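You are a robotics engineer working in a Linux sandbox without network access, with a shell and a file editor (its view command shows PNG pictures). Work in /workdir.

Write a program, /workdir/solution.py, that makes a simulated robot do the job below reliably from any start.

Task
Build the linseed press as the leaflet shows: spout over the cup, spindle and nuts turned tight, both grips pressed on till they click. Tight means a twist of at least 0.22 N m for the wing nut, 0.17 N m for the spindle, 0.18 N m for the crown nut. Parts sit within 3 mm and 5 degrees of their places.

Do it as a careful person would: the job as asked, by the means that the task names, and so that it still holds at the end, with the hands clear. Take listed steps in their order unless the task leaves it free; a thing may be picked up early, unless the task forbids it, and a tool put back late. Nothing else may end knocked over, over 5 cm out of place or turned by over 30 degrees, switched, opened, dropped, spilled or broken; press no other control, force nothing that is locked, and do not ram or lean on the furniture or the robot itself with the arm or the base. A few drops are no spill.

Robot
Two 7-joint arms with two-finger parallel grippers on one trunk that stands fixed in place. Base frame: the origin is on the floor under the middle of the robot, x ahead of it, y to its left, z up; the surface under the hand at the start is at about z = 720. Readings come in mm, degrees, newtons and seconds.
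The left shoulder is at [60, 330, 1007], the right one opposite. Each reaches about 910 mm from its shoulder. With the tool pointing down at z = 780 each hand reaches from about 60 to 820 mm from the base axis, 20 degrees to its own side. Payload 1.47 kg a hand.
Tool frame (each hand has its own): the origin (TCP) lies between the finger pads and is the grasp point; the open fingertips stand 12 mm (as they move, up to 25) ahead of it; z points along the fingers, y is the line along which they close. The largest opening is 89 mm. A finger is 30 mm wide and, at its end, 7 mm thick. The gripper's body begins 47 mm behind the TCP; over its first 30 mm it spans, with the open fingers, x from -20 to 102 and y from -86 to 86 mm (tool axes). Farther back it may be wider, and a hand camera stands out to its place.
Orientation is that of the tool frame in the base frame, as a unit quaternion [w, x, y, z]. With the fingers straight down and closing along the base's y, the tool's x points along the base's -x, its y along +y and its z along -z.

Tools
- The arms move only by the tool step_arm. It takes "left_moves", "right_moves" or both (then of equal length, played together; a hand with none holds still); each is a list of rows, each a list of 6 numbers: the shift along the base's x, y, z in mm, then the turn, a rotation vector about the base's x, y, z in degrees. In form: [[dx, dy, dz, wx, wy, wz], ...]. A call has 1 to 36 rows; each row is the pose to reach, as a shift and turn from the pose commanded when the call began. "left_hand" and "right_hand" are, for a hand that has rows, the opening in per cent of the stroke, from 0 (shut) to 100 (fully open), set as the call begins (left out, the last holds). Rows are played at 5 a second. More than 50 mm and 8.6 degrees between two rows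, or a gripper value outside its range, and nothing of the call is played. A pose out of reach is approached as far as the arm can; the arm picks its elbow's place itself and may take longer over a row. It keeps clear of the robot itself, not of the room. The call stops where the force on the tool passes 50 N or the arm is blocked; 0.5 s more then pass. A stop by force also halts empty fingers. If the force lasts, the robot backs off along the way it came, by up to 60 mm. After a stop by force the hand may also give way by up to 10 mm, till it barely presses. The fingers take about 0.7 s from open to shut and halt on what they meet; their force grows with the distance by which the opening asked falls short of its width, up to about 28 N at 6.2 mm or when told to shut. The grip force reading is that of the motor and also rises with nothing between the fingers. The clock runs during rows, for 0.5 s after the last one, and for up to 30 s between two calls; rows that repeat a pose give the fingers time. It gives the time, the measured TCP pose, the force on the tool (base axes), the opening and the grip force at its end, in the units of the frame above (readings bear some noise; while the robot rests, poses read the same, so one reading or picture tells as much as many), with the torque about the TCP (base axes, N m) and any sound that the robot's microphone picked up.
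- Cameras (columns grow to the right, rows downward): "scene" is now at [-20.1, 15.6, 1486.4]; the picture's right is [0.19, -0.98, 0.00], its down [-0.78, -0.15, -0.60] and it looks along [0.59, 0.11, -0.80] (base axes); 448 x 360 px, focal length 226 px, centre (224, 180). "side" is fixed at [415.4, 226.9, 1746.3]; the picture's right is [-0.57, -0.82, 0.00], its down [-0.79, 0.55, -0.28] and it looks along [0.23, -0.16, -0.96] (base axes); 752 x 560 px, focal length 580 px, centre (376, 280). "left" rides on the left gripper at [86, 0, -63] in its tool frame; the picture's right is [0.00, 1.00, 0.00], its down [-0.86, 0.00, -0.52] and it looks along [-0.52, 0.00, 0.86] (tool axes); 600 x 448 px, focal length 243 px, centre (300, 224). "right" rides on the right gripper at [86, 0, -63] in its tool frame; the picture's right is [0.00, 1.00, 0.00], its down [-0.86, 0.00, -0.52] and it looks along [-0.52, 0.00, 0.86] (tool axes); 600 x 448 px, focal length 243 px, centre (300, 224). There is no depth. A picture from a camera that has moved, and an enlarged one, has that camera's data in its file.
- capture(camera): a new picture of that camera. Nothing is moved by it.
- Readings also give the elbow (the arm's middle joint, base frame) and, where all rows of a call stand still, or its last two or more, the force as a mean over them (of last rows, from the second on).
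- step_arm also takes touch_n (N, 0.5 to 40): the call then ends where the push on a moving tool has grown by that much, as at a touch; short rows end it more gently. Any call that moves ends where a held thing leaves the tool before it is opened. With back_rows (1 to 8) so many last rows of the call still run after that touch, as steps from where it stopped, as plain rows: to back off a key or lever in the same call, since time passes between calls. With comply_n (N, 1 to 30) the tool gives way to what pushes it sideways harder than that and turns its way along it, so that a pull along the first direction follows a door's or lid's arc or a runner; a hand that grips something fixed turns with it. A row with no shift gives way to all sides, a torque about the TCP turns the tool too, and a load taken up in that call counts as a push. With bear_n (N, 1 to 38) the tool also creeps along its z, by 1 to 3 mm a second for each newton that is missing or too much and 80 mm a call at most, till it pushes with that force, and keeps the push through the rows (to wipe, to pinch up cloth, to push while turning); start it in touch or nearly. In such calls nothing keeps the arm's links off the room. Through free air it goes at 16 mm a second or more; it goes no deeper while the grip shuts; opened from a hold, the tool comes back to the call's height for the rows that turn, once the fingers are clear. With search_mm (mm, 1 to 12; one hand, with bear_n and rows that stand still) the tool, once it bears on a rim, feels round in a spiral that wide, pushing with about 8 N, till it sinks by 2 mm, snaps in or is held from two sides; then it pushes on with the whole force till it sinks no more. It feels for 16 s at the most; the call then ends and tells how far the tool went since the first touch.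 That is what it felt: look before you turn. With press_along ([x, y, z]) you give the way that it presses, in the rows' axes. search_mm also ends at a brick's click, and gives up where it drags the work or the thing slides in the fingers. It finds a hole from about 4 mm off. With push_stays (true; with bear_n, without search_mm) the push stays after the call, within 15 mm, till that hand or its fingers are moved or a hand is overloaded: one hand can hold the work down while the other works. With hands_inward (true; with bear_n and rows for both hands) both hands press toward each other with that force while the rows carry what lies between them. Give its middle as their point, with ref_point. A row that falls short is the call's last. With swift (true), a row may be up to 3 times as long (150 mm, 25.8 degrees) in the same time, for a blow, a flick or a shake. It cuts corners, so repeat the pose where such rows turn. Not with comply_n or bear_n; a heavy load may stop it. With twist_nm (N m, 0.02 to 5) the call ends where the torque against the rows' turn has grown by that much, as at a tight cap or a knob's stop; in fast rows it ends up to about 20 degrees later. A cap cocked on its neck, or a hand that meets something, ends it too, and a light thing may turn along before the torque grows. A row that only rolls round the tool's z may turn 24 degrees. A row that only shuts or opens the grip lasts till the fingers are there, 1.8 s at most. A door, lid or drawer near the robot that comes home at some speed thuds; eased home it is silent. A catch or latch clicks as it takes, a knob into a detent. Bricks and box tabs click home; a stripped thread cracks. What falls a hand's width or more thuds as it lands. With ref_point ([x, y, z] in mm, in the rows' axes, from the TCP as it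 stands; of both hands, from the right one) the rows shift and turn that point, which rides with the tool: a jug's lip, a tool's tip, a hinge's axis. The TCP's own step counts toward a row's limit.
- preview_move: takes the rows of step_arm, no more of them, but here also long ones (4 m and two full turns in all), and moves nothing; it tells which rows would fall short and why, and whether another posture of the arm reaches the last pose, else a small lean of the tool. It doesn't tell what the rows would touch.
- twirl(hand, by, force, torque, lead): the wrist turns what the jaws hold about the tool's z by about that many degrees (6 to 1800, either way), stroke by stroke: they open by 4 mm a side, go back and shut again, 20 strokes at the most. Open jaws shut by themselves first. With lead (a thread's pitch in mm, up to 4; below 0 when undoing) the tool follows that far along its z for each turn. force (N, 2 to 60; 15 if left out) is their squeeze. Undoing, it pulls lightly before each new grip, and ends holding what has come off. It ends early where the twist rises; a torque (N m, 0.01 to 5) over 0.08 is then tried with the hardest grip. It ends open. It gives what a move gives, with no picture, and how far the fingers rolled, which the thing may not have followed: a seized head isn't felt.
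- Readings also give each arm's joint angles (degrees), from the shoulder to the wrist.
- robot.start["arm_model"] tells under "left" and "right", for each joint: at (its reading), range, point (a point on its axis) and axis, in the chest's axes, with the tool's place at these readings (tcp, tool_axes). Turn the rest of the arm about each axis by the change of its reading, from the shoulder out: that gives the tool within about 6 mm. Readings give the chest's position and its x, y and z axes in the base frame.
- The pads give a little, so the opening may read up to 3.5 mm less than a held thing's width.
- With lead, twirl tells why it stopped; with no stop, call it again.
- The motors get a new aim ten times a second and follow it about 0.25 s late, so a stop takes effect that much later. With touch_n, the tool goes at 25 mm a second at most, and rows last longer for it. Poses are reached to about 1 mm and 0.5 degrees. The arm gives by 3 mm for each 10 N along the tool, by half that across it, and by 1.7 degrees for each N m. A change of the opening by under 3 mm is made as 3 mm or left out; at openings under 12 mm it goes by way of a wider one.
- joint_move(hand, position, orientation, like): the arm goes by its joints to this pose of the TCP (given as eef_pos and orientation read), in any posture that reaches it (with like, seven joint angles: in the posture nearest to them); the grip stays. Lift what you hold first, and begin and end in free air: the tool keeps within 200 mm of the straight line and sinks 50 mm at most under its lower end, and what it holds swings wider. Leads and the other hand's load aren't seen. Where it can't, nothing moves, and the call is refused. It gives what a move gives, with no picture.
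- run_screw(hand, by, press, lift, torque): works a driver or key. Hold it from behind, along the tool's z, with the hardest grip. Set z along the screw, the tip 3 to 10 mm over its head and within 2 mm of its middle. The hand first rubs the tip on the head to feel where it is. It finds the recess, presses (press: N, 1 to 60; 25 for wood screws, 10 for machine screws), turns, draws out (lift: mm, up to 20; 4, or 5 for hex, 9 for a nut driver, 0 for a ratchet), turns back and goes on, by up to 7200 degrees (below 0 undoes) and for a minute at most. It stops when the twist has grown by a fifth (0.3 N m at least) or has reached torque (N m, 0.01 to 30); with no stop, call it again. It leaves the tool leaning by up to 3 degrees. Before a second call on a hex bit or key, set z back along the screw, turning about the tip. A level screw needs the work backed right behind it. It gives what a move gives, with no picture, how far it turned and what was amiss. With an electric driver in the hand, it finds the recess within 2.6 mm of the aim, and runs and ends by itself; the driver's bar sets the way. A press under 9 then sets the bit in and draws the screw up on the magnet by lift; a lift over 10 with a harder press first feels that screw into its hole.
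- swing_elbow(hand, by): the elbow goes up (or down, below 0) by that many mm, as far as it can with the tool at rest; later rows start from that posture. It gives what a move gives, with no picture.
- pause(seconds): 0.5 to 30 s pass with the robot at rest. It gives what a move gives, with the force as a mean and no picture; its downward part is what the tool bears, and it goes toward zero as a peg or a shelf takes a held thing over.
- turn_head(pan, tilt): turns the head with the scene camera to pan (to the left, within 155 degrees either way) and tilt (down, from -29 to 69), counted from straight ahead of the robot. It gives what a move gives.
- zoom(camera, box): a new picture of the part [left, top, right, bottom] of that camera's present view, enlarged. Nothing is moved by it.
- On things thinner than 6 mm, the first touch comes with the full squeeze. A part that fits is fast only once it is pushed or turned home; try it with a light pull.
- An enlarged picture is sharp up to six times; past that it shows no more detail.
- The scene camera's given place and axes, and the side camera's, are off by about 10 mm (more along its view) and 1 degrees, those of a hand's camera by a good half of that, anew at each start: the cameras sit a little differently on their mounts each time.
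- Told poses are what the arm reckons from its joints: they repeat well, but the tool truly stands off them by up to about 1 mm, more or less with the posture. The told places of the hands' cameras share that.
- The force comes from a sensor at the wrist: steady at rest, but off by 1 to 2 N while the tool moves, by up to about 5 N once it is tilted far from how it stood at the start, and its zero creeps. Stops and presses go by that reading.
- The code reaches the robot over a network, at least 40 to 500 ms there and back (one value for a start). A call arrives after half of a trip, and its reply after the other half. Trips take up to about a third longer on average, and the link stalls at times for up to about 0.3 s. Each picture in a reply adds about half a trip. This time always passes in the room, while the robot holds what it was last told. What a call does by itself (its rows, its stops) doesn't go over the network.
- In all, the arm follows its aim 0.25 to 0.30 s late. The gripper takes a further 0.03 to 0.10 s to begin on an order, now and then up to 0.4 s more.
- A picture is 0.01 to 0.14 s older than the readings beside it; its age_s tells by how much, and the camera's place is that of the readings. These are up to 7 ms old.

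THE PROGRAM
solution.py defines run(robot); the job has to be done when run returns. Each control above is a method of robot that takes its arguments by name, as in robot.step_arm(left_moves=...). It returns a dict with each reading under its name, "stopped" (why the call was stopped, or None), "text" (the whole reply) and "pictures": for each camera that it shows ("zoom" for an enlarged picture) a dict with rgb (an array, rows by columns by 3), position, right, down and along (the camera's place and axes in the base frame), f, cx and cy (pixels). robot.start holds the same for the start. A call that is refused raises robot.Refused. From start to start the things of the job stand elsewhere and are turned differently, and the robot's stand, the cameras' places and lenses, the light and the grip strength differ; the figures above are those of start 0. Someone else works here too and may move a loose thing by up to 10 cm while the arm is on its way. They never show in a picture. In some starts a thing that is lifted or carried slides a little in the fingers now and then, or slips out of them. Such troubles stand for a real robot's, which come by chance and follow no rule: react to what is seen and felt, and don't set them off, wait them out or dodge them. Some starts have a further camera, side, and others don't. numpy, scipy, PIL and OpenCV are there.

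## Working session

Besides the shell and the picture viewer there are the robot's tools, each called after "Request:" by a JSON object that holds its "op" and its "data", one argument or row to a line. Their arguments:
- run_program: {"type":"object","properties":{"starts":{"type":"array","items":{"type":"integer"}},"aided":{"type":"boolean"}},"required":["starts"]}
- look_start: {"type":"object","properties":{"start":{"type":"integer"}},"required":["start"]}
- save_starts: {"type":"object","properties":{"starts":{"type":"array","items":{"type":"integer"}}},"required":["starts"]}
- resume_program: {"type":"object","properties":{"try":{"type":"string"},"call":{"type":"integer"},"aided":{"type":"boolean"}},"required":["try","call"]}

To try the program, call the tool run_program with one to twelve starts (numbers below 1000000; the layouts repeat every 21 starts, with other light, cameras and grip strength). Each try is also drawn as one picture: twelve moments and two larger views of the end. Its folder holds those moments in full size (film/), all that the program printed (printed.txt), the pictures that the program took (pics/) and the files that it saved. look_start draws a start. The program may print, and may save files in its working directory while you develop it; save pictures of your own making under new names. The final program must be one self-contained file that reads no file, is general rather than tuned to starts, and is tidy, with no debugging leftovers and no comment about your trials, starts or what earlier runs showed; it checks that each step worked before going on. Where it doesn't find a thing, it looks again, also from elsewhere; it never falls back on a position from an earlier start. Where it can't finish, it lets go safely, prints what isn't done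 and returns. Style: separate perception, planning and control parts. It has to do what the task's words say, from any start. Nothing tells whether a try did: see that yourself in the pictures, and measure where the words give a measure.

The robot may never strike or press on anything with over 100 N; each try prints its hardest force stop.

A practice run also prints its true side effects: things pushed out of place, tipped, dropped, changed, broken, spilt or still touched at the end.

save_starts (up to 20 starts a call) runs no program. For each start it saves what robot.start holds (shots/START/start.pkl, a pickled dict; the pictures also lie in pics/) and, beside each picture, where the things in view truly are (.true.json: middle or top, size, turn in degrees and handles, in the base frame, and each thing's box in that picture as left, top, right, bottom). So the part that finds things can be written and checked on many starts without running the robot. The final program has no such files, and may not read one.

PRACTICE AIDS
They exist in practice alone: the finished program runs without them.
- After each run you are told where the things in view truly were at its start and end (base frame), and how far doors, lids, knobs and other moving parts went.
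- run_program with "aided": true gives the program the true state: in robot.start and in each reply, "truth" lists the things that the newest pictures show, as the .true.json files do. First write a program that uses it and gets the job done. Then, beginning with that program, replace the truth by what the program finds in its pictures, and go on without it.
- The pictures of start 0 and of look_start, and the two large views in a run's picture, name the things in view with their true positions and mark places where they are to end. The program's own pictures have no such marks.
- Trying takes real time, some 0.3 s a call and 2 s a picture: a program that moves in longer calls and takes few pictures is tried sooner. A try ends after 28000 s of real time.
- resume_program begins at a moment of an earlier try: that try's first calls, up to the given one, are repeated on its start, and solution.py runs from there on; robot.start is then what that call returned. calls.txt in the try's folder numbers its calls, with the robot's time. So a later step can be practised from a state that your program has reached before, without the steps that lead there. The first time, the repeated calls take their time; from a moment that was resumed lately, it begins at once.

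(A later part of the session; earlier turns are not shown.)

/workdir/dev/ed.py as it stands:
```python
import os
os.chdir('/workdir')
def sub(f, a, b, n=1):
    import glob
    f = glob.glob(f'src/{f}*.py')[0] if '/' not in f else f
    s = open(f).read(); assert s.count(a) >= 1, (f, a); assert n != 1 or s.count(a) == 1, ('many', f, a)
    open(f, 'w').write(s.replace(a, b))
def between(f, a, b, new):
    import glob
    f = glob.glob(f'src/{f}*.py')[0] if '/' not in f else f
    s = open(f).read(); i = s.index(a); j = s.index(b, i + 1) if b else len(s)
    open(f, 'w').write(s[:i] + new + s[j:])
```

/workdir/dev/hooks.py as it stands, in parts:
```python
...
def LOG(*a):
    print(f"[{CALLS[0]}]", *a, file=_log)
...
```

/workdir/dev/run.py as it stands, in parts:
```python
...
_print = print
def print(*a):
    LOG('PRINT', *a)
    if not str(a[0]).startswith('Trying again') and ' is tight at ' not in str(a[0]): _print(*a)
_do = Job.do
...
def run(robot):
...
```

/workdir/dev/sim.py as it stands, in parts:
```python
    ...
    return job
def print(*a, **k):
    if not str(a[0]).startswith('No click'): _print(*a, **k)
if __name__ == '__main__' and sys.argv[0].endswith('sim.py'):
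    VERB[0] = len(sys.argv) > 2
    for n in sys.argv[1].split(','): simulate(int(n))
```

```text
    ~~~^^^^^^^^^^^^^^^^^^^^^^^^^^^^^^^^^^^^^^^^^^^^^^^^^^^^^^^^^^^^^^^^^^^^^^^^^^^^^^^^^^^^^^^^^^^^^^^^^^^^^^^^^^^^^^^^^^^^^^^^^^^^^^^^^^^^^^^^^^^^^^^^^^^^^^^^^^^^^^^^^^^^^^^^^^^^^^^^^^^^^^^^
        '->', r[h + '_eef_pos'], 'F', r[h + '_contact_force'], *(('M', r[h + '_moment']) if norm(r[h + '_moment']) > .15 else ()), 'w', r[h + '_gripper_width'], *(('gf', r[h + '_gripper_force']) if h + '_hand' in k else ()),
        ^^^^^^^^^^^^^^^^^^^^^^^^^^^^^^^^^^^^^^^^^^^^^^^^^^^^^^^^^^^^^^^^^^^^^^^^^^^^^^^^^^^^^^^^^^^^^^^^^^^^^^^^^^^^^^^^^^^^^^^^^^^^^^^^^^^^^^^^^^^^^^^^^^^^^^^^^^^^^^^^^^^^^^^^^^^^^^^^^^^^^^^^^^^^^^^^^^^^^^^^^^^^^^^^^^^^^^^^
        np.round(r[h + '_joint angles']).astype(int).tolist() if name == 'joint_move' or r['stopped'] else '', 'STOP ' + r['stopped'].replace('the commanded pose is now the measured one', '').replace('the force on the tool changed by as much as was asked', 'touch').replace('stopped ', '') if r['stopped'] else '', ' | '.join(extra)[:400])
        ^^^^^^^^^^^^^^^^^^^^^^^^^^^^^^^^^^^^^^^^^^^^^^^^^^^^^^^^^^^^^^^^^^^^^^^^^^^^^^^^^^^^^^^^^^^^^^^^^^^^^^^^^^^^^^^^^^^^^^^^^^^^^^^^^^^^^^^^^^^^^^^^^^^^^^^^^^^^^^^^^^^^^^^^^^^^^^^^^^^^^^^^^^^^^^^^^^^^^^^^^^^^^^^^^^^^^^^^^^^^^^^^^^^^^^^^^^^^^^^^^^^^^^^^^^^^^^^^^^^^^^^^^^^^^^^^^^^^^^^^^^^^^^^^^^^^^^^^^^^^^^^^^^^^^^^^^^^^^^^^^^^^^^^^^^^
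  File "solution.py", line 2988, in LOG
    print(f"[{CALLS[0]}]", *a, file=_log)
    ~~~~~^^^^^^^^^^^^^^^^^^^^^^^^^^^^^^^^
TypeError: print() got an unexpected keyword argument 'file'

During handling of the above exception, another exception occurred:

Traceback (most recent call last):
  File "solution.py", line 3164, in run
    LOG(traceback.format_exc()); print(traceback.format_exc()[-150:])
    ~~~^^^^^^^^^^^^^^^^^^^^^^^^
  File "solution.py", line 2988, in LOG
    print(f"[{CALLS[0]}]", *a, file=_log)
    ~~~~~^^^^^^^^^^^^^^^^^^^^^^^^^^^^^^^^
TypeError: print() got an unexpected keyword argument 'file'

start 230: the program crashed; ended at 1 s after 1 calls; force stops 0; side effects: none; picture: runs/044_start230/film.png
truly, at the start (base frame, mm): press base middle [637.0, -105.0, 811.0], turned -90.0 degrees; catch cup middle [557.0, 307.0, 736.0], turned 15.0 degrees; drip pan middle [815.0, -8.0, 729.0], turned -124.0 degrees; drain plate middle [481.0, -135.0, 726.0], turned -170.0 degrees; cage ring middle [598.0, 92.0, 731.0], turned 80.0 degrees; cage ring middle [712.0, 174.0, 731.0], turned -69.0 degrees; cage ring middle [401.0, 64.0, 731.0], turned 93.0 degrees; linseed puck middle [692.0, 65.0, 732.0], turned 98.0 degrees; press piston middle [410.0, -89.0, 738.0], turned -31.0 degrees; crosshead middle [381.0, -252.0, 732.0], turned -41.0 degrees; pillar middle [885.0, -247.0, 794.0], turned -103.0 degrees; thick washer middle [721.0, -238.0, 723.0], turned 46.0 degrees; pillar middle [858.0, -364.0, 794.0], turned -103.0 degrees; thick washer middle [533.0, -406.0, 723.0], turned -175.0 degrees; turning bar middle [741.0, -349.0, 734.0], turned -163.0 degrees; wing nut middle [628.0, -451.0, 730.0], turned 51.0 degrees
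truly, at the end (base frame, mm): press base middle [637.0, -105.0, 811.0], turned -90.0 degrees; catch cup middle [557.0, 307.0, 736.0], turned 15.0 degrees; drip pan middle [815.0, -8.0, 729.0], turned -124.0 degrees; drain plate middle [481.0, -135.0, 726.0], turned -170.0 degrees; cage ring middle [598.0, 92.0, 731.0], turned 80.0 degrees; cage ring middle [712.0, 174.0, 731.0], turned -69.0 degrees; cage ring middle [401.0, 64.0, 731.0], turned 93.0 degrees; linseed puck middle [692.0, 65.0, 732.0], turned 98.0 degrees; press piston middle [410.0, -89.0, 738.0], turned -31.0 degrees; crosshead middle [381.0, -252.0, 732.0], turned -41.0 degrees; pillar middle [885.0, -247.0, 794.0], turned -103.0 degrees; thick washer middle [721.0, -238.0, 723.0], turned 46.0 degrees; pillar middle [858.0, -364.0, 794.0], turned -103.0 degrees; thick washer middle [533.0, -406.0, 723.0], turned -175.0 degrees; turning bar middle [741.0, -349.0, 734.0], turned -163.0 degrees; wing nut middle [628.0, -451.0, 730.0], turned 51.0 degrees
eadings = getattr(self.robot, control)(**arguments)
                    ~~~~~~~~~~~~~~~~~~~~~~~~~~~~^^^^^^^^^^^^^
  File "solution.py", line 3007, in g
    LOG(f"{r['t']:.1f}", name, h[0], f"{len(rows)}x{np.array(rows[-1])}" if rows else '', {a: (np.round(b, 1).tolist() if not isinstance(b, (str, bool)) else b) for a, b in kk.items()} or '',
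    ~~~^^^^^^^^^^^^^^^^^^^^^^^^^^^^^^^^^^^^^^^^^^^^^^^^^^^^^^^^^^^^^^^^^^^^^^^^^^^^^^^^^^^^^^^^^^^^^^^^^^^^^^^^^^^^^^^^^^^^^^^^^^^^^^^^^^^^^^^^^^^^^^^^^^^^^^^^^^^^^^^^^^^^^^^^^^^^^^^^^^^^^^^^
        '->', r[h + '_eef_pos'], 'F', r[h + '_contact_force'], *(('M', r[h + '_moment']) if norm(r[h + '_moment']) > .15 else ()), 'w', r[h + '_gripper_width'], *(('gf', r[h + '_gripper_force']) if h + '_hand' in k else ()),
        ^^^^^^^^^^^^^^^^^^^^^^^^^^^^^^^^^^^^^^^^^^^^^^^^^^^^^^^^^^^^^^^^^^^^^^^^^^^^^^^^^^^^^^^^^^^^^^^^^^^^^^^^^^^^^^^^^^^^^^^^^^^^^^^^^^^^^^^^^^^^^^^^^^^^^^^^^^^^^^^^^^^^^^^^^^^^^^^^^^^^^^^^^^^^^^^^^^^^^^^^^^^^^^^^^^^^^^^^
        np.round(r[h + '_joint angles']).astype(int).tolist() if name == 'joint_move' or r['stopped'] else '', 'STOP ' + r['stopped'].replace('the commanded pose is now the measured one', '').replace('the force on the tool changed by as much as was asked', 'touch').replace('stopped ', '') if r['stopped'] else '', ' | '.join(extra)[:400])
        ^^^^^^^^^^^^^^^^^^^^^^^^^^^^^^^^^^^^^^^^^^^^^^^^^^^^^^^^^^^^^^^^^^^^^^^^^^^^^^^^^^^^^^^^^^^^^^^^^^^^^^^^^^^^^^^^^^^^^^^^^^^^^^^^^^^^^^^^^^^^^^^^^^^^^^^^^^^^^^^^^^^^^^^^^^^^^^^^^^^^^^^^^^^^^^^^^^^^^^^^^^^^^^^^^^^^^^^^^^^^^^^^^^^^^^^^^^^^^^^^^^^^^^^^^^^^^^^^^^^^^^^^^^^^^^^^^^^^^^^^^^^^^^^^^^^^^^^^^^^^^^^^^^^^^^^^^^^^^^^^^^^^^^^^^^^
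  File "solution.py", line 2988, in LOG
    print(f"[{CALLS[0]}]", *a, file=_log)
    ~~~~~^^^^^^^^^^^^^^^^^^^^^^^^^^^^^^^^
TypeError: print() got an unexpected keyword argument 'file'

During handling of the above exception, another exception occurred:

Traceback (most recent call last):
  File "solution.py", line 3164, in run
    LOG(traceback.format_exc()); print(traceback.format_exc()[-150:])
    ~~~^^^^^^^^^^^^^^^^^^^^^^^^
  File "solution.py", line 2988, in LOG
    print(f"[{CALLS[0]}]", *a, file=_log)
    ~~~~~^^^^^^^^^^^^^^^^^^^^^^^^^^^^^^^^
TypeError: print() got an unexpected keyword argument 'file'
```

```bash
cd /workdir; cat > /tmp/e5.py <<'E'
exec(open('/workdir/dev/ed.py').read())
sub('dev/run.py', '''def print(*a):
    LOG('PRINT', *a)
''', '''def print(*a, **k):
    if k: return _print(*a, **k)
    LOG('PRINT', *a)
''')
E
python3 /tmp/e5.py; rm -rf runs/044_*; ./mk '{"troubles":25,"until":1}'
```

```text
(no output)
```

Request:
{"op": "run_program", "data": {
  "starts": [210],
  "aided": true
}}

```text
start 210: the program ran to its end; ended at 97 s after 66 calls; force stops 0; side effects: none; picture: runs/045_start210/film.png
truly, at the start (base frame, mm): press base middle [603.0, 36.0, 811.0], turned -90.0 degrees; catch cup middle [485.0, 421.0, 736.0], turned 159.0 degrees; drip pan middle [717.0, 446.0, 729.0], turned 99.0 degrees; drain plate middle [526.0, 345.0, 726.0], turned 82.0 degrees; cage ring middle [651.0, 297.0, 731.0], turned -98.0 degrees; cage ring middle [774.0, 86.0, 731.0], turned -46.0 degrees; cage ring middle [765.0, 173.0, 731.0], turned -89.0 degrees; linseed puck middle [771.0, 0.0, 732.0], turned -164.0 degrees; press piston middle [819.0, -68.0, 738.0], turned 173.0 degrees; crosshead middle [665.0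, -177.0, 732.0], turned -90.0 degrees; pillar middle [727.0, -110.0, 794.0], turned -90.0 degrees; thick washer middle [463.0, -198.0, 723.0], turned 54.0 degrees; pillar middle [727.0, -230.0, 794.0], turned -90.0 degrees; thick washer middle [485.0, -59.0, 723.0], turned 74.0 degrees; turning bar middle [377.0, 82.0, 734.0], turned 39.0 degrees; wing nut middle [422.0, -39.0, 730.0], turned 55.0 degrees
truly, at the end (base frame, mm): press base middle [603.0, 36.0, 811.0], turned -90.0 degrees; catch cup middle [549.0, 36.0, 751.0], turned 133.0 degrees; drip pan middle [717.0, 446.0, 729.0], turned 99.0 degrees; drain plate middle [526.0, 345.0, 726.0], turned 82.0 degrees; cage ring middle [651.0, 297.0, 731.0], turned -98.0 degrees; cage ring middle [774.0, 86.0, 731.0], turned -46.0 degrees; cage ring middle [765.0, 173.0, 731.0], turned -89.0 degrees; linseed puck middle [771.0, 0.0, 732.0], turned -164.0 degrees; press piston middle [819.0, -68.0, 738.0], turned 173.0 degrees; crosshead middle [665.0, -177.0, 732.0], turned -90.0 degrees; pillar middle [727.0, -110.0, 794.0], turned -90.0 degrees; thick washer middle [463.0, -198.0, 723.0], turned 54.0 degrees; pillar middle [727.0, -230.0, 794.0], turned -90.0 degrees; thick washer middle [485.0, -59.0, 723.0], turned 74.0 degrees; turning bar middle [377.0, 82.0, 734.0], turned 39.0 degrees; wing nut middle [422.0, -39.0, 730.0], turned 55.0 degrees
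done 1 calls 66 cpu 29 wall 109 []
```

```bash
cd /workdir; ./mk '{"troubles":25}'
```

```text
(no output)
```

Request:
{"op": "run_program", "data": {
  "starts": [210,211,213,214,215,219,220,223,224,226,227,230],
  "aided": true
}}

```text
start 210: the program ran to its end; ended at 1804 s after 964 calls; force stops 0; side effects: none; picture: runs/046_start210/film.png
truly, at the start (base frame, mm): press base middle [603.0, 36.0, 811.0], turned -90.0 degrees; catch cup middle [485.0, 421.0, 736.0], turned 159.0 degrees; drip pan middle [717.0, 446.0, 729.0], turned 99.0 degrees; drain plate middle [526.0, 345.0, 726.0], turned 82.0 degrees; cage ring middle [651.0, 297.0, 731.0], turned -98.0 degrees; cage ring middle [774.0, 86.0, 731.0], turned -46.0 degrees; cage ring middle [765.0, 173.0, 731.0], turned -89.0 degrees; linseed puck middle [771.0, 0.0, 732.0], turned -164.0 degrees; press piston middle [819.0, -68.0, 738.0], turned 173.0 degrees; crosshead middle [665.0, -177.0, 732.0], turned -90.0 degrees; pillar middle [727.0, -110.0, 794.0], turned -90.0 degrees; thick washer middle [463.0, -198.0, 723.0], turned 54.0 degrees; pillar middle [727.0, -230.0, 794.0], turned -90.0 degrees; thick washer middle [485.0, -59.0, 723.0], turned 74.0 degrees; turning bar middle [377.0, 82.0, 734.0], turned 39.0 degrees; wing nut middle [422.0, -39.0, 730.0], turned 55.0 degrees
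truly, at the end (base frame, mm): press base middle [603.0, 36.0, 811.0], turned -90.0 degrees; catch cup middle [549.0, 36.0, 751.0], turned 128.0 degrees; drip pan middle [618.0, 43.0, 781.0], turned -124.0 degrees; drain plate middle [628.0, 36.0, 782.0], turned -138.0 degrees; cage ring middle [627.0, 35.0, 787.0], turned -107.0 degrees; cage ring middle [626.0, 35.0, 823.0], turned -57.0 degrees; cage ring middle [626.0, 36.0, 805.0], turned -103.0 degrees; linseed puck middle [626.0, 36.0, 800.0], turned -127.0 degrees; press piston middle [626.0, 36.0, 830.0], turned 157.0 degrees; crosshead middle [629.0, 36.0, 872.0], turned -90.0 degrees; pillar middle [628.0, -32.0, 797.0], turned -59.0 degrees; thick washer middle [629.0, -32.0, 881.0], turned 38.0 degrees; pillar middle [628.0, 104.0, 797.0], turned -45.0 degrees; thick washer middle [627.0, 104.0, 881.0], turned 119.0 degrees; turning bar middle [629.0, 37.0, 930.0], turned 23.0 degrees; wing nut middle [628.0, -32.0, 894.0], turned 7.0 degrees
The press is built.
off 0.0 1.4 2.0 2.2 2.0 2.0
done 20 calls 962 cpu 119 wall 3714 ['71:pan is not where', '120:place for plate is', '136:plate slipped out of', '164:place for plate is', '721:bar slipped out of', '767:crown nut slipped out']

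start 211: the program ran to its end; ended at 1440 s after 913 calls; force stops 0; side effects: none; picture: runs/046_start211/film.png
truly, at the start (base frame, mm): press base middle [537.0, 45.0, 811.0], turned -90.0 degrees; catch cup middle [362.0, 160.0, 736.0], turned 12.0 degrees; drip pan middle [707.0, 242.0, 729.0], turned -80.0 degrees; drain plate middle [320.0, 56.0, 726.0], turned 164.0 degrees; cage ring middle [298.0, 271.0, 731.0], turned -78.0 degrees; cage ring middle [534.0, 227.0, 731.0], turned 134.0 degrees; cage ring middle [468.0, 320.0, 731.0], turned -9.0 degrees; linseed puck middle [774.0, -47.0, 732.0], turned -65.0 degrees; press piston middle [755.0, -270.0, 738.0], turned 156.0 degrees; crosshead middle [677.0, 51.0, 732.0], turned 102.0 degrees; pillar middle [685.0, -82.0, 794.0], turned -92.0 degrees; thick washer middle [516.0, -193.0, 723.0], turned -179.0 degrees; pillar middle [681.0, -202.0, 794.0], turned -92.0 degrees; thick washer middle [363.0, -100.0, 723.0], turned 84.0 degrees; turning bar middle [588.0, -163.0, 734.0], turned 75.0 degrees; wing nut middle [371.0, -248.0, 730.0], turned -30.0 degrees
truly, at the end (base frame, mm): press base middle [537.0, 45.0, 811.0], turned -90.0 degrees; catch cup middle [483.0, 45.0, 751.0], turned 27.0 degrees; drip pan middle [550.0, 45.0, 781.0], turned -90.0 degrees; drain plate middle [561.0, 46.0, 782.0], turned 146.0 degrees; cage ring middle [561.0, 46.0, 787.0], turned -111.0 degrees; cage ring middle [563.0, 46.0, 823.0], turned 107.0 degrees; cage ring middle [562.0, 46.0, 805.0], turned -51.0 degrees; linseed puck middle [562.0, 45.0, 800.0], turned 179.0 degrees; press piston middle [563.0, 46.0, 830.0], turned -175.0 degrees; crosshead middle [563.0, 45.0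, 872.0], turned 90.0 degrees; pillar middle [561.0, -23.0, 797.0], turned -90.0 degrees; thick washer middle [562.0, 114.0, 881.0], turned -149.0 degrees; pillar middle [563.0, 113.0, 797.0], turned -44.0 degrees; thick washer middle [561.0, -23.0, 881.0], turned 75.0 degrees; turning bar middle [563.0, 45.0, 930.0], turned 126.0 degrees; wing nut middle [562.0, 113.0, 894.0], turned -54.0 degrees
The press is built.
off 1.4 1.4 1.0 1.4 0.0 1.4
done 20 calls 913 cpu 79 wall 3036 ['168:puck does not sit', '196:puck has slid in', '218:puck does not sit', '231:puck has moved']

start 213: the program ran to its end; ended at 1314 s after 835 calls; force stops 0; side effects: none; picture: runs/046_start213/film.png
truly, at the start (base frame, mm): press base middle [601.0, -105.0, 811.0], turned -91.0 degrees; catch cup middle [565.0, 248.0, 736.0], turned -87.0 degrees; drip pan middle [750.0, 67.0, 729.0], turned -71.0 degrees; drain plate middle [507.0, 155.0, 726.0], turned 6.0 degrees; cage ring middle [414.0, 138.0, 731.0], turned -124.0 degrees; cage ring middle [762.0, -37.0, 731.0], turned -95.0 degrees; cage ring middle [668.0, 189.0, 731.0], turned -43.0 degrees; linseed puck middle [789.0, -156.0, 732.0], turned -167.0 degrees; press piston middle [438.0, -42.0, 738.0], turned -46.0 degrees; crosshead middle [649.0, -322.0, 732.0], turned -88.0 degrees; pillar middle [734.0, -272.0, 794.0], turned -94.0 degrees; thick washer middle [370.0, -429.0, 723.0], turned -92.0 degrees; pillar middle [727.0, -392.0, 794.0], turned -94.0 degrees; thick washer middle [519.0, -239.0, 723.0], turned 6.0 degrees; turning bar middle [533.0, -323.0, 734.0], turned -168.0 degrees; wing nut middle [419.0, -129.0, 730.0], turned -98.0 degrees
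truly, at the end (base frame, mm): press base middle [601.0, -105.0, 811.0], turned -91.0 degrees; catch cup middle [547.0, -105.0, 751.0], turned -88.0 degrees; drip pan middle [613.0, -106.0, 781.0], turned -91.0 degrees; drain plate middle [625.0, -105.0, 782.0], turned -24.0 degrees; cage ring middle [626.0, -106.0, 787.0], turned -145.0 degrees; cage ring middle [625.0, -105.0, 823.0], turned -49.0 degrees; cage ring middle [625.0, -105.0, 805.0], turned -86.0 degrees; linseed puck middle [626.0, -106.0, 800.0], turned -127.0 degrees; press piston middle [626.0, -105.0, 830.0], turned -61.0 degrees; crosshead middle [626.0, -105.0, 872.0], turned -91.0 degrees; pillar middle [624.0, -174.0, 797.0], turned -75.0 degrees; thick washer middle [627.0, -37.0, 881.0], turned -48.0 degrees; pillar middle [626.0, -38.0, 797.0], turned -61.0 degrees; thick washer middle [626.0, -174.0, 881.0], turned 15.0 degrees; turning bar middle [626.0, -105.0, 930.0], turned -109.0 degrees; wing nut middle [627.0, -38.0, 894.0], turned -172.0 degrees
The press is built.
off 1.1 0.6 1.1 1.1 0.6 0.4
done 20 calls 833 cpu 63 wall 2893 []

start 214: the program ran to its end; ended at 2201 s after 1203 calls; force stops 0; side effects: none; picture: runs/046_start214/film.png
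truly, at the start (base frame, mm): press base middle [537.0, -55.0, 811.0], turned -90.0 degrees; catch cup middle [335.0, 260.0, 736.0], turned -119.0 degrees; drip pan middle [701.0, 10.0, 729.0], turned 96.0 degrees; drain plate middle [252.0, 193.0, 726.0], turned -63.0 degrees; cage ring middle [463.0, 167.0, 731.0], turned 78.0 degrees; cage ring middle [340.0, 108.0, 731.0], turned -49.0 degrees; cage ring middle [639.0, 122.0, 731.0], turned -72.0 degrees; linseed puck middle [728.0, 188.0, 732.0], turned 170.0 degrees; press piston middle [398.0, -70.0, 738.0], turned 136.0 degrees; crosshead middle [354.0, -199.0, 732.0], turned -104.0 degrees; pillar middle [684.0, -221.0, 794.0], turned -93.0 degrees; thick washer middle [536.0, -338.0, 723.0], turned -82.0 degrees; pillar middle [677.0, -341.0, 794.0], turned -93.0 degrees; thick washer middle [686.0, -88.0, 723.0], turned -127.0 degrees; turning bar middle [477.0, -246.0, 734.0], turned 30.0 degrees; wing nut middle [418.0, -321.0, 730.0], turned 12.0 degrees
truly, at the end (base frame, mm): press base middle [537.0, -55.0, 811.0], turned -90.0 degrees; catch cup middle [483.0, -55.0, 751.0], turned -119.0 degrees; drip pan middle [550.0, -55.0, 781.0], turned -90.0 degrees; drain plate middle [562.0, -55.0, 782.0], turned -78.0 degrees; cage ring middle [563.0, -55.0, 823.0], turned 50.0 degrees; cage ring middle [563.0, -54.0, 805.0], turned -48.0 degrees; cage ring middle [562.0, -54.0, 787.0], turned -109.0 degrees; linseed puck middle [562.0, -54.0, 800.0], turned -95.0 degrees; press piston middle [563.0, -55.0, 830.0], turned 121.0 degrees; crosshead middle [562.0, -56.0, 872.0], turned -90.0 degrees; pillar middle [562.0, 13.0, 797.0], turned -45.0 degrees; thick washer middle [562.0, 13.0, 881.0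], turned -61.0 degrees; pillar middle [561.0, -123.0, 797.0], turned -60.0 degrees; thick washer middle [561.0, -123.0, 881.0], turned -119.0 degrees; turning bar middle [561.0, -55.0, 930.0], turned 19.0 degrees; wing nut middle [562.0, -123.0, 894.0], turned 10.0 degrees
The press is built.
off 0.0 1.0 1.4 1.0 1.0 1.0
done 20 calls 1199 cpu 564 wall 4196 ['478:wing nut is not', '556:wing nut is nowhere', '636:wing nut is nowhere', '717:wing nut is nowhere']

start 215: the program ran to its end; ended at 1415 s after 916 calls; force stops 0; side effects: none; picture: runs/046_start215/film.png
truly, at the start (base frame, mm): press base middle [569.0, 43.0, 811.0], turned -91.0 degrees; catch cup middle [450.0, 272.0, 736.0], turned -147.0 degrees; drip pan middle [741.0, 189.0, 729.0], turned 174.0 degrees; drain plate middle [700.0, 390.0, 726.0], turned -176.0 degrees; cage ring middle [326.0, 230.0, 731.0], turned 92.0 degrees; cage ring middle [614.0, 244.0, 731.0], turned 67.0 degrees; cage ring middle [665.0, 467.0, 731.0], turned 167.0 degrees; linseed puck middle [517.0, 191.0, 732.0], turned 81.0 degrees; press piston middle [379.0, -215.0, 738.0], turned 125.0 degrees; crosshead middle [594.0, -212.0, 732.0], turned -50.0 degrees; pillar middle [710.0, -129.0, 794.0], turned -82.0 degrees; thick washer middle [648.0, -107.0, 723.0], turned 63.0 degrees; pillar middle [727.0, -247.0, 794.0], turned -82.0 degrees; thick washer middle [447.0, -99.0, 723.0], turned 20.0 degrees; turning bar middle [451.0, 26.0, 734.0], turned 90.0 degrees; wing nut middle [459.0, -199.0, 730.0], turned 141.0 degrees
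truly, at the end (base frame, mm): press base middle [569.0, 43.0, 811.0], turned -91.0 degrees; catch cup middle [515.0, 44.0, 751.0], turned -160.0 degrees; drip pan middle [580.0, 43.0, 781.0], turned -91.0 degrees; drain plate middle [592.0, 43.0, 782.0], turned 166.0 degrees; cage ring middle [593.0, 43.0, 787.0], turned 74.0 degrees; cage ring middle [593.0, 42.0, 823.0], turned 40.0 degrees; cage ring middle [593.0, 42.0, 805.0], turned 100.0 degrees; linseed puck middle [592.0, 44.0, 800.0], turned 75.0 degrees; press piston middle [593.0, 43.0, 830.0], turned 154.0 degrees; crosshead middle [594.0, 42.0, 872.0], turned 89.0 degrees; pillar middle [595.0, 111.0, 797.0], turned -42.0 degrees; thick washer middle [591.0, -25.0, 881.0], turned 72.0 degrees; pillar middle [592.0, -25.0, 797.0], turned -75.0 degrees; thick washer middle [595.0, 111.0, 881.0], turned 44.0 degrees; turning bar middle [594.0, 43.0, 930.0], turned 159.0 degrees; wing nut middle [595.0, 111.0, 894.0], turned 144.0 degrees
The press is built.
off 2.0 1.1 1.1 1.1 2.5 1.1
done 20 calls 915 cpu 82 wall 2980 ['50:cup is not where', '813:grip slipped out of']

start 219: the program ran to its end; ended at 1590 s after 862 calls; force stops 0; side effects: none; picture: runs/046_start219/film.png
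truly, at the start (base frame, mm): press base middle [587.0, 45.0, 811.0], turned -90.0 degrees; catch cup middle [585.0, 199.0, 736.0], turned -116.0 degrees; drip pan middle [755.0, 230.0, 729.0], turned -41.0 degrees; drain plate middle [517.0, 275.0, 726.0], turned -5.0 degrees; cage ring middle [661.0, 412.0, 731.0], turned 70.0 degrees; cage ring middle [379.0, 370.0, 731.0], turned 55.0 degrees; cage ring middle [762.0, 408.0, 731.0], turned -124.0 degrees; linseed puck middle [617.0, 293.0, 732.0], turned -39.0 degrees; press piston middle [720.0, 27.0, 738.0], turned -134.0 degrees; crosshead middle [651.0, -191.0, 732.0], turned -81.0 degrees; pillar middle [733.0, -137.0, 794.0], turned -81.0 degrees; thick washer middle [747.0, -75.0, 723.0], turned -157.0 degrees; pillar middle [751.0, -256.0, 794.0], turned -81.0 degrees; thick washer middle [353.0, -317.0, 723.0], turned 148.0 degrees; turning bar middle [783.0, 41.0, 734.0], turned -90.0 degrees; wing nut middle [464.0, -125.0, 730.0], turned -105.0 degrees
truly, at the end (base frame, mm): press base middle [587.0, 45.0, 811.0], turned -90.0 degrees; catch cup middle [534.0, 45.0, 751.0], turned -116.0 degrees; drip pan middle [600.0, 45.0, 781.0], turned -90.0 degrees; drain plate middle [612.0, 45.0, 782.0], turned -20.0 degrees; cage ring middle [611.0, 45.0, 787.0], turned 10.0 degrees; cage ring middle [611.0, 46.0, 805.0], turned 10.0 degrees; cage ring middle [611.0, 46.0, 823.0], turned 173.0 degrees; linseed puck middle [611.0, 45.0, 800.0], turned -81.0 degrees; press piston middle [612.0, 46.0, 830.0], turned -132.0 degrees; crosshead middle [612.0, 46.0, 872.0], turned -90.0 degrees; pillar middle [612.0, 114.0, 797.0], turned -45.0 degrees; thick washer middle [612.0, 114.0, 881.0], turned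 -135.0 degrees; pillar middle [612.0, -23.0, 797.0], turned -60.0 degrees; thick washer middle [613.0, -23.0, 881.0], turned 175.0 degrees; turning bar middle [612.0, 45.0, 930.0], turned 64.0 degrees; wing nut middle [612.0, -23.0, 894.0], turned -171.0 degrees
The press is built.
off 0.0 1.0 1.4 1.4 1.0 1.0
done 20 calls 862 cpu 72 wall 3270 ['355:wing nut slipped out']

start 220: the program ran to its end; ended at 1867 s after 1169 calls; force stops 0; side effects: none; picture: runs/046_start220/film.png
truly, at the start (base frame, mm): press base middle [585.0, -62.0, 811.0], turned -89.0 degrees; catch cup middle [353.0, 242.0, 736.0], turned 78.0 degrees; drip pan middle [723.0, 231.0, 729.0], turned 129.0 degrees; drain plate middle [484.0, 380.0, 726.0], turned 161.0 degrees; cage ring middle [798.0, -20.0, 731.0], turned 95.0 degrees; cage ring middle [788.0, 80.0, 731.0], turned 18.0 degrees; cage ring middle [381.0, 48.0, 731.0], turned -113.0 degrees; linseed puck middle [534.0, 198.0, 732.0], turned 101.0 degrees; press piston middle [720.0, -83.0, 738.0], turned 5.0 degrees; crosshead middle [557.0, -259.0, 732.0], turned -112.0 degrees; pillar middle [749.0, -217.0, 794.0], turned -93.0 degrees; thick washer middle [640.0, -334.0, 723.0], turned -150.0 degrees; pillar middle [743.0, -336.0, 794.0], turned -93.0 degrees; thick washer middle [649.0, -233.0, 723.0], turned -79.0 degrees; turning bar middle [373.0, -142.0, 734.0], turned -65.0 degrees; wing nut middle [816.0, -206.0, 730.0], turned 123.0 degrees
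truly, at the end (base frame, mm): press base middle [585.0, -62.0, 811.0], turned -90.0 degrees; catch cup middle [532.0, -63.0, 751.0], turned 34.0 degrees; drip pan middle [598.0, -62.0, 781.0], turned -89.0 degrees; drain plate middle [610.0, -62.0, 782.0], turned 116.0 degrees; cage ring middle [610.0, -62.0, 823.0], turned 96.0 degrees; cage ring middle [610.0, -62.0, 805.0], turned 64.0 degrees; cage ring middle [609.0, -61.0, 787.0], turned -116.0 degrees; linseed puck middle [609.0, -62.0, 800.0], turned 70.0 degrees; press piston middle [610.0, -62.0, 830.0], turned 20.0 degrees; crosshead middle [610.0, -62.0, 872.0], turned -90.0 degrees; pillar middle [610.0, 7.0, 797.0], turned -74.0 degrees; thick washer middle [610.0, 6.0, 881.0], turned -109.0 degrees; pillar middle [611.0, -130.0, 797.0], turned -75.0 degrees; thick washer middle [611.0, -129.0, 881.0], turned -74.0 degrees; turning bar middle [373.0, -142.0, 734.0], turned -65.0 degrees; wing nut middle [611.0, -130.0, 894.0], turned 84.0 degrees
Stopped because there is no way to take the spindle. Not fitted: spindle, bar, crown nut, grip, grip.
done 15 calls 1169 cpu 239 wall 2829 ['738:there is no way', '955:there is no way', '985:there is no way', '1015:there is no way', '1045:there is no way', '1075:there is no way', '1105:there is no way', '1135:there is no way', '1165:there is no way', '1165:there is no way']

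start 223: the program ran to its end; ended at 1430 s after 896 calls; force stops 0; side effects: none; picture: runs/046_start223/film.png
truly, at the start (base frame, mm): press base middle [587.0, -55.0, 811.0], turned -90.0 degrees; catch cup middle [526.0, 297.0, 736.0], turned -5.0 degrees; drip pan middle [756.0, 49.0, 729.0], turned -11.0 degrees; drain plate middle [750.0, 329.0, 726.0], turned -3.0 degrees; cage ring middle [457.0, 58.0, 731.0], turned 84.0 degrees; cage ring middle [577.0, 126.0, 731.0], turned -138.0 degrees; cage ring middle [661.0, 261.0, 731.0], turned 160.0 degrees; linseed puck middle [767.0, 234.0, 732.0], turned -5.0 degrees; press piston middle [427.0, -31.0, 738.0], turned -119.0 degrees; crosshead middle [622.0, -254.0, 732.0], turned -75.0 degrees; pillar middle [727.0, -210.0, 794.0], turned -90.0 degrees; thick washer middle [454.0, -276.0, 723.0], turned 80.0 degrees; pillar middle [727.0, -330.0, 794.0], turned -90.0 degrees; thick washer middle [373.0, -382.0, 723.0], turned 140.0 degrees; turning bar middle [838.0, -135.0, 734.0], turned 177.0 degrees; wing nut middle [718.0, -148.0, 730.0], turned -107.0 degrees
truly, at the end (base frame, mm): press base middle [587.0, -55.0, 811.0], turned -90.0 degrees; catch cup middle [533.0, -55.0, 751.0], turned -19.0 degrees; drip pan middle [600.0, -55.0, 781.0], turned -90.0 degrees; drain plate middle [612.0, -55.0, 782.0], turned -68.0 degrees; cage ring middle [612.0, -55.0, 787.0], turned 55.0 degrees; cage ring middle [612.0, -56.0, 823.0], turned -163.0 degrees; cage ring middle [611.0, -56.0, 805.0], turned 116.0 degrees; linseed puck middle [611.0, -55.0, 800.0], turned 96.0 degrees; press piston middle [612.0, -56.0, 830.0], turned -107.0 degrees; crosshead middle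 [612.0, -55.0, 872.0], turned -90.0 degrees; pillar middle [612.0, -123.0, 797.0], turned -90.0 degrees; thick washer middle [612.0, -123.0, 881.0], turned 125.0 degrees; pillar middle [612.0, 13.0, 797.0], turned -60.0 degrees; thick washer middle [613.0, 13.0, 881.0], turned -176.0 degrees; turning bar middle [613.0, -55.0, 930.0], turned -150.0 degrees; wing nut middle [612.0, -123.0, 894.0], turned 173.0 degrees
The press is built.
off 0.0 0.0 1.4 1.0 1.0 1.0
done 20 calls 895 cpu 73 wall 2895 ['127:plate slipped out of', '203:puck slipped out of', '604:spindle slipped out of']

start 224: the program ran to its end; ended at 1790 s after 878 calls; force stops 0; side effects: none; picture: runs/046_start224/film.png
truly, at the start (base frame, mm): press base middle [599.0, -55.0, 811.0], turned -89.0 degrees; catch cup middle [806.0, 120.0, 736.0], turned -16.0 degrees; drip pan middle [770.0, -35.0, 729.0], turned -105.0 degrees; drain plate middle [518.0, 267.0, 726.0], turned 107.0 degrees; cage ring middle [609.0, 366.0, 731.0], turned -45.0 degrees; cage ring middle [591.0, 164.0, 731.0], turned -95.0 degrees; cage ring middle [745.0, 221.0, 731.0], turned -131.0 degrees; linseed puck middle [619.0, 284.0, 732.0], turned -90.0 degrees; press piston middle [835.0, -247.0, 738.0], turned -22.0 degrees; crosshead middle [333.0, -235.0, 732.0], turned -89.0 degrees; pillar middle [702.0, -240.0, 794.0], turned -99.0 degrees; thick washer middle [415.0, -119.0, 723.0], turned 179.0 degrees; pillar middle [684.0, -359.0, 794.0], turned -99.0 degrees; thick washer middle [429.0, -311.0, 723.0], turned 15.0 degrees; turning bar middle [602.0, -260.0, 734.0], turned -100.0 degrees; wing nut middle [726.0, -130.0, 730.0], turned -111.0 degrees
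truly, at the end (base frame, mm): press base middle [599.0, -55.0, 811.0], turned -89.0 degrees; catch cup middle [545.0, -56.0, 751.0], turned 165.0 degrees; drip pan middle [611.0, -55.0, 781.0], turned -89.0 degrees; drain plate middle [624.0, -55.0, 782.0], turned 76.0 degrees; cage ring middle [625.0, -54.0, 805.0], turned -84.0 degrees; cage ring middle [625.0, -54.0, 787.0], turned -122.0 degrees; cage ring middle [625.0, -54.0, 823.0], turned -143.0 degrees; linseed puck middle [624.0, -54.0, 800.0], turned -136.0 degrees; press piston middle [625.0, -54.0, 830.0], turned 24.0 degrees; crosshead middle [624.0, -54.0, 872.0], turned -89.0 degrees; pillar middle [623.0, 13.0, 797.0], turned -55.0 degrees; thick washer middle [623.0, 14.0, 881.0], turned 179.0 degrees; pillar middle [625.0, -122.0, 797.0], turned -59.0 degrees; thick washer middle [625.0, -123.0, 881.0], turned 15.0 degrees; turning bar middle [625.0, -54.0, 930.0], turned -159.0 degrees; wing nut middle [625.0, -123.0, 894.0], turned 171.0 degrees
The press is built.
off 0.4 1.2 1.2 1.2 0.6 1.2
done 20 calls 874 cpu 69 wall 3699 []

start 226: the program ran to its end; ended at 1514 s after 852 calls; force stops 0; side effects: none; picture: runs/046_start226/film.png
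truly, at the start (base frame, mm): press base middle [537.0, -5.0, 811.0], turned -90.0 degrees; catch cup middle [404.0, 127.0, 736.0], turned 137.0 degrees; drip pan middle [722.0, 116.0, 729.0], turned -173.0 degrees; drain plate middle [413.0, 371.0, 726.0], turned 165.0 degrees; cage ring middle [513.0, 255.0, 731.0], turned 179.0 degrees; cage ring middle [612.0, 236.0, 731.0], turned -82.0 degrees; cage ring middle [643.0, 361.0, 731.0], turned 112.0 degrees; linseed puck middle [344.0, -41.0, 732.0], turned -99.0 degrees; press piston middle [516.0, -260.0, 738.0], turned 44.0 degrees; crosshead middle [397.0, -157.0, 732.0], turned 165.0 degrees; pillar middle [663.0, -154.0, 794.0], turned -102.0 degrees; thick washer middle [417.0, -72.0, 723.0], turned -46.0 degrees; pillar middle [637.0, -271.0, 794.0], turned -102.0 degrees; thick washer middle [297.0, -304.0, 723.0], turned 5.0 degrees; turning bar middle [742.0, -94.0, 734.0], turned 100.0 degrees; wing nut middle [764.0, -249.0, 730.0], turned 140.0 degrees
truly, at the end (base frame, mm): press base middle [537.0, -5.0, 811.0], turned -90.0 degrees; catch cup middle [483.0, -5.0, 751.0], turned 152.0 degrees; drip pan middle [551.0, -4.0, 781.0], turned -90.0 degrees; drain plate middle [562.0, -4.0, 782.0], turned 100.0 degrees; cage ring middle [561.0, -7.0, 823.0], turned 147.0 degrees; cage ring middle [561.0, -6.0, 805.0], turned -112.0 degrees; cage ring middle [561.0, -5.0, 787.0], turned 69.0 degrees; linseed puck middle [561.0, -5.0, 800.0], turned -102.0 degrees; press piston middle [561.0, -7.0, 830.0], turned 63.0 degrees; crosshead middle [562.0, -6.0, 872.0], turned 90.0 degrees; pillar middle [563.0, 63.0, 797.0], turned -76.0 degrees; thick washer middle [562.0, 63.0, 881.0], turned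 -31.0 degrees; pillar middle [562.0, -73.0, 797.0], turned -74.0 degrees; thick washer middle [561.0, -73.0, 881.0], turned 29.0 degrees; turning bar middle [562.0, -5.0, 930.0], turned 20.0 degrees; wing nut middle [562.0, 63.0, 894.0], turned -158.0 degrees
The press is built.
off 1.0 1.0 1.4 2.2 1.0 2.2
done 20 calls 851 cpu 69 wall 3375 ['90:plate is not where', '796:grip is not where']

start 227: the program ran to its end; ended at 1425 s after 878 calls; force stops 0; side effects: none; picture: runs/046_start227/film.png
truly, at the start (base frame, mm): press base middle [600.0, -55.0, 811.0], turned 174.0 degrees; catch cup middle [738.0, 244.0, 736.0], turned -47.0 degrees; drip pan middle [735.0, 124.0, 729.0], turned -38.0 degrees; drain plate middle [342.0, 235.0, 726.0], turned 62.0 degrees; cage ring middle [595.0, 260.0, 731.0], turned -31.0 degrees; cage ring middle [771.0, -36.0, 731.0], turned -55.0 degrees; cage ring middle [734.0, 336.0, 731.0], turned 148.0 degrees; linseed puck middle [450.0, 242.0, 732.0], turned 28.0 degrees; press piston middle [430.0, -138.0, 738.0], turned 113.0 degrees; crosshead middle [616.0, -296.0, 732.0], turned -107.0 degrees; pillar middle [736.0, -202.0, 794.0], turned -99.0 degrees; thick washer middle [861.0, -130.0, 723.0], turned -24.0 degrees; pillar middle [717.0, -320.0, 794.0], turned -99.0 degrees; thick washer middle [839.0, -375.0, 723.0], turned -132.0 degrees; turning bar middle [920.0, -277.0, 734.0], turned 110.0 degrees; wing nut middle [822.0, -220.0, 730.0], turned -98.0 degrees
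truly, at the end (base frame, mm): press base middle [600.0, -55.0, 811.0], turned 174.0 degrees; catch cup middle [606.0, -2.0, 751.0], turned -99.0 degrees; drip pan middle [598.0, -68.0, 781.0], turned 174.0 degrees; drain plate middle [597.0, -79.0, 782.0], turned 40.0 degrees; cage ring middle [597.0, -80.0, 805.0], turned -64.0 degrees; cage ring middle [597.0, -80.0, 823.0], turned -119.0 degrees; cage ring middle [597.0, -80.0, 787.0], turned 114.0 degrees; linseed puck middle [596.0, -79.0, 800.0], turned 4.0 degrees; press piston middle [597.0, -80.0, 830.0], turned 105.0 degrees; crosshead middle [598.0, -80.0, 872.0], turned 173.0 degrees; pillar middle [665.0, -88.0, 797.0], turned -66.0 degrees; thick washer middle [530.0, -72.0, 881.0], turned -22.0 degrees; pillar middle [529.0, -73.0, 797.0], turned -66.0 degrees; thick washer middle [665.0, -87.0, 881.0], turned -94.0 degrees; turning bar middle [597.0, -80.0, 930.0], turned -167.0 degrees; wing nut middle [529.0, -72.0, 894.0], turned -84.0 degrees
The press is built.
off 0.9 0.4 0.4 0.4 1.6 0.4
done 20 calls 876 cpu 81 wall 2928 ['182:ring is not properly']

start 230: the program ran to its end; ended at 1515 s after 915 calls; force stops 0; side effects: none; picture: runs/046_start230/film.png
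truly, at the start (base frame, mm): press base middle [637.0, -105.0, 811.0], turned -90.0 degrees; catch cup middle [557.0, 307.0, 736.0], turned 15.0 degrees; drip pan middle [815.0, -8.0, 729.0], turned -124.0 degrees; drain plate middle [481.0, -135.0, 726.0], turned -170.0 degrees; cage ring middle [598.0, 92.0, 731.0], turned 80.0 degrees; cage ring middle [712.0, 174.0, 731.0], turned -69.0 degrees; cage ring middle [401.0, 64.0, 731.0], turned 93.0 degrees; linseed puck middle [692.0, 65.0, 732.0], turned 98.0 degrees; press piston middle [410.0, -89.0, 738.0], turned -31.0 degrees; crosshead middle [381.0, -252.0, 732.0], turned -41.0 degrees; pillar middle [885.0, -247.0, 794.0], turned -103.0 degrees; thick washer middle [721.0, -238.0, 723.0], turned 46.0 degrees; pillar middle [858.0, -364.0, 794.0], turned -103.0 degrees; thick washer middle [533.0, -406.0, 723.0], turned -175.0 degrees; turning bar middle [741.0, -349.0, 734.0], turned -163.0 degrees; wing nut middle [628.0, -451.0, 730.0], turned 51.0 degrees
truly, at the end (base frame, mm): press base middle [637.0, -105.0, 811.0], turned -90.0 degrees; catch cup middle [583.0, -105.0, 751.0], turned 8.0 degrees; drip pan middle [650.0, -105.0, 781.0], turned -90.0 degrees; drain plate middle [661.0, -104.0, 782.0], turned 171.0 degrees; cage ring middle [662.0, -104.0, 805.0], turned 79.0 degrees; cage ring middle [662.0, -104.0, 823.0], turned -111.0 degrees; cage ring middle [662.0, -104.0, 787.0], turned 65.0 degrees; linseed puck middle [662.0, -104.0, 800.0], turned 94.0 degrees; press piston middle [662.0, -104.0, 830.0], turned -26.0 degrees; crosshead middle [662.0, -105.0, 872.0], turned 90.0 degrees; pillar middle [663.0, -173.0, 797.0], turned -88.0 degrees; thick washer middle [663.0, -173.0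, 881.0], turned 62.0 degrees; pillar middle [662.0, -37.0, 797.0], turned -67.0 degrees; thick washer middle [663.0, -37.0, 881.0], turned -139.0 degrees; turning bar middle [662.0, -105.0, 930.0], turned -71.0 degrees; wing nut middle [662.0, -173.0, 894.0], turned -10.0 degrees
The press is built.
off 1.4 1.0 1.0 1.0 1.0 1.0
done 20 calls 915 cpu 102 wall 3105 ['216:piston slipped out of', '370:wing nut is not', '400:wing nut slipped out']
```

```bash
cd /workdir; N=90 W=200 ./lg 046_start210 66 175 'FIT|TROUBLE|STEP|PLAN|LOWER|STOP|heard|HINTS'
```

```text
[66] FIT check cup 0.94 n=578 at [549.2 35.9 736.4] d [0.5 0.1 2.2] w [-0. -0.1 0.]
[66] =========== STEP 1 pan cpu 35 wall 227
[66] PLAN pan 0.8s (left 8.3 lean 0 0 tcp [0.0 0.0 20.0] w 84 from [704.0 443.0 720.0] to [628.0 36.0 772.0] 0 88.8 88.8)
[71] FIT look_at pan 0.22 n=797 at [696.1 448.4 720.1] d [-8.6 7. 0.1] w [0. 0. 9.6]
[71] TROUBLE the pan is not where it was
[79] FIT identify pan spot [716.09 444.99 720.] 0.73 n=1009 mid [674.4 417.15 729.56] lean 1
[79] PLAN pan 0.6s (left 8.7 lean 1 0 tcp [0.0 0.0 20.0] w 84 from [666.0 408.0 721.0] to [628.0 36.0 772.0] 0 88.8 88.8)
[82] FIT look_at pan 0.66 n=779 at [665.6 408.2 721.] d [-0.8 -0.1 0.2] w [-0. 0. 0.8]
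[90] FIT look_at_press base 0.76 n=554 at [626.8 36.5 720.8] d [-0.9 0.8 0.3] w [0. 0. -0.2]
[92] FIT look_in_hand pan 0.70 n=972 at [626.2 36.5 799.7] d [-0.5 0.6 1.4] w [1.2 0.5 -1.5]
[93] FIT line_up base 0.83 n=505 at [627.8 35.4 721.] d [0.4 -0.6 0.5] w [0. 0. 0.]
[95] 150.2 s l 6x[-0. -0. -9.] {touch_n: 4} -> [627.9 35.5 795.6] F [0.0 0.1 -1.7] w 83.7 [28 43 0 84 1 52 163] STOP touch; the commanded pose now lies on the rows line as far along as the tool got 
[96] 157.7 s l 2x[0. 0. 0.] {bear_n: 8 search_mm: 3 press_along: [0 0 -1]} -> [624.4 37.5 795.7] F [1.4 -0.6 -1.2] w 83.7 [28 42 -1 86 2 50 164] STOP it sank and bears again or is held from two sides;
[96] LOWER True 4.7 (short 2)
[99] FIT check pan 0.72 n=913 at [623.9 37.7 777.6] d [-3.2 2.7 6.2] w [3. 4.3 -4.]
[99] =========== STEP 2 plate cpu 41 wall 292
[99] PLAN plate 0.3s (left 8.0 lean 0 0 tcp [0.0 0.0 25.0] w 43.2 from [526.0 344.0 720.0] to [628.0 35.0 775.0] 0 59.2 49.2)
[103] FIT look_at plate 0.89 n=924 at [527. 344.4 721.9] d [1. 0.2 1.9] w [0. 0. 0.]
[112] FIT look_at_press base 0.88 n=815 at [628. 35.3 721.2] d [0.1 -0.1 0.7] w [0. 0. -0.1]
[114] FIT look_in_hand plate 0.90 n=1216 at [627.8 35.8 811.1] d [0.3 -0.1 1.7] w [-0.2 -0.2 0.]
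[115] FIT line_up pan 0.27 n=505 at [627. 34.8 772.6] d [-0.9 -0.6 0.4] w [0. 0. 0.]
[119] FIT find_press base 0.83 n=307 at [627.4 35.2 720.9] d [-0.4 -0.2 0.4] w [0. 0. 48.1]
[120] FIT look_at_press base 0.86 n=826 at [627.5 35. 721.] d [-0.4 -0.4 0.5] w [0. 0. 0.]
[120] TROUBLE the place for the plate is not clearly seen
[124] FIT look_in_hand plate 0.92 n=1211 at [527. 344. 744.8] d [-0. -0.1 0.] w [0. -0. 0.]
[126] 208.6 s l 9x[0. 0. -13.] {touch_n: 3} -> [527.5 344.0 744.4] F [0.6 -0.1 -0.6] w 42.9 [12 23 -12 129 10 28 171] STOP touch; the commanded pose now lies on the rows line as far along as the tool 
[128] PLAN plate 0.3s (left 8.0 lean 0 0 tcp [0.0 0.0 25.0] w 43.2 from [527.0 344.0 720.0] to [628.0 35.0 775.0] 0 59.2 49.2)
[132] FIT look_at plate 0.89 n=921 at [528.3 344.1 722.] d [1.3 -0.3 2.] w [0. 0. 0.]
[136] TROUBLE the plate slipped out of the fingers
[145] FIT identify plate spot [528.33 344.1 720.] 0.90 n=1143 mid [528.44 338.27 725.75] lean 1
[145] PLAN plate 0.3s (left 8.1 lean 1 0 tcp [0.0 0.0 25.0] w 43.2 from [528.0 338.0 720.0] to [628.0 35.0 775.0] 0 59.2 49.2)
[148] FIT look_at plate 0.86 n=920 at [529. 338.6 721.7] d [0.6 0.3 1.4] w [0. 0. 0.]
[156] FIT look_at_press base 0.89 n=814 at [628.3 35. 721.5] d [0.6 -0.2 1.] w [0. 0. -0.]
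[158] FIT look_in_hand plate 0.91 n=1191 at [628. 35.2 810.3] d [0.4 -0.1 1.5] w [-0.1 -0.8 -0.]
[159] FIT line_up pan 0.29 n=513 at [626.5 34.8 772.5] d [-1.3 -0.3 0.3] w [0. 0. 0.]
[163] FIT find_press base 0.81 n=307 at [627.9 35.3 720.9] d [0.1 0.1 0.4] w [0. 0. 48.1]
[164] FIT look_at_press base 0.85 n=826 at [628. 35.4 721.1] d [0.2 0.3 0.6] w [0. 0. -0.1]
[164] TROUBLE the place for the plate is not clearly seen
[167] FIT look_at_press base 0.83 n=459 at [627.3 35.5 720.6] d [-0.6 0.5 0.1] w [0. 0. -0.5]
[169] FIT look_in_hand plate 0.91 n=1191 at [627. 35.6 809.7] d [-0. 0. -0.] w [0. 0. -0.]
[170] FIT line_up pan 0.30 n=444 at [626.8 36.8 771.3] d [-0.9 1.4 -0.9] w [0. 0. 0.]
[173] 281.3 s l 2x[-0. -0. -3.] {touch_n: 4} -> [627.3 35.6 806.2] F [0.9 -0.8 0.4] w 42.1 [27 44 1 80 -1 57 -17] STOP touch; the commanded pose now lies on the rows line as far along as the tool got 
[174] 289.2 s l 2x[0. 0. 0.] {bear_n: 8 search_mm: 3 press_along: [0 0 -1]} -> [628.0 33.6 800.9] F [0.7 -0.9 -0.3] w 42.1 [27 44 1 81 -1 56 -17] STOP it sank and bears again or is held from two sides
[174] LOWER True 2.4 (short 3)
```

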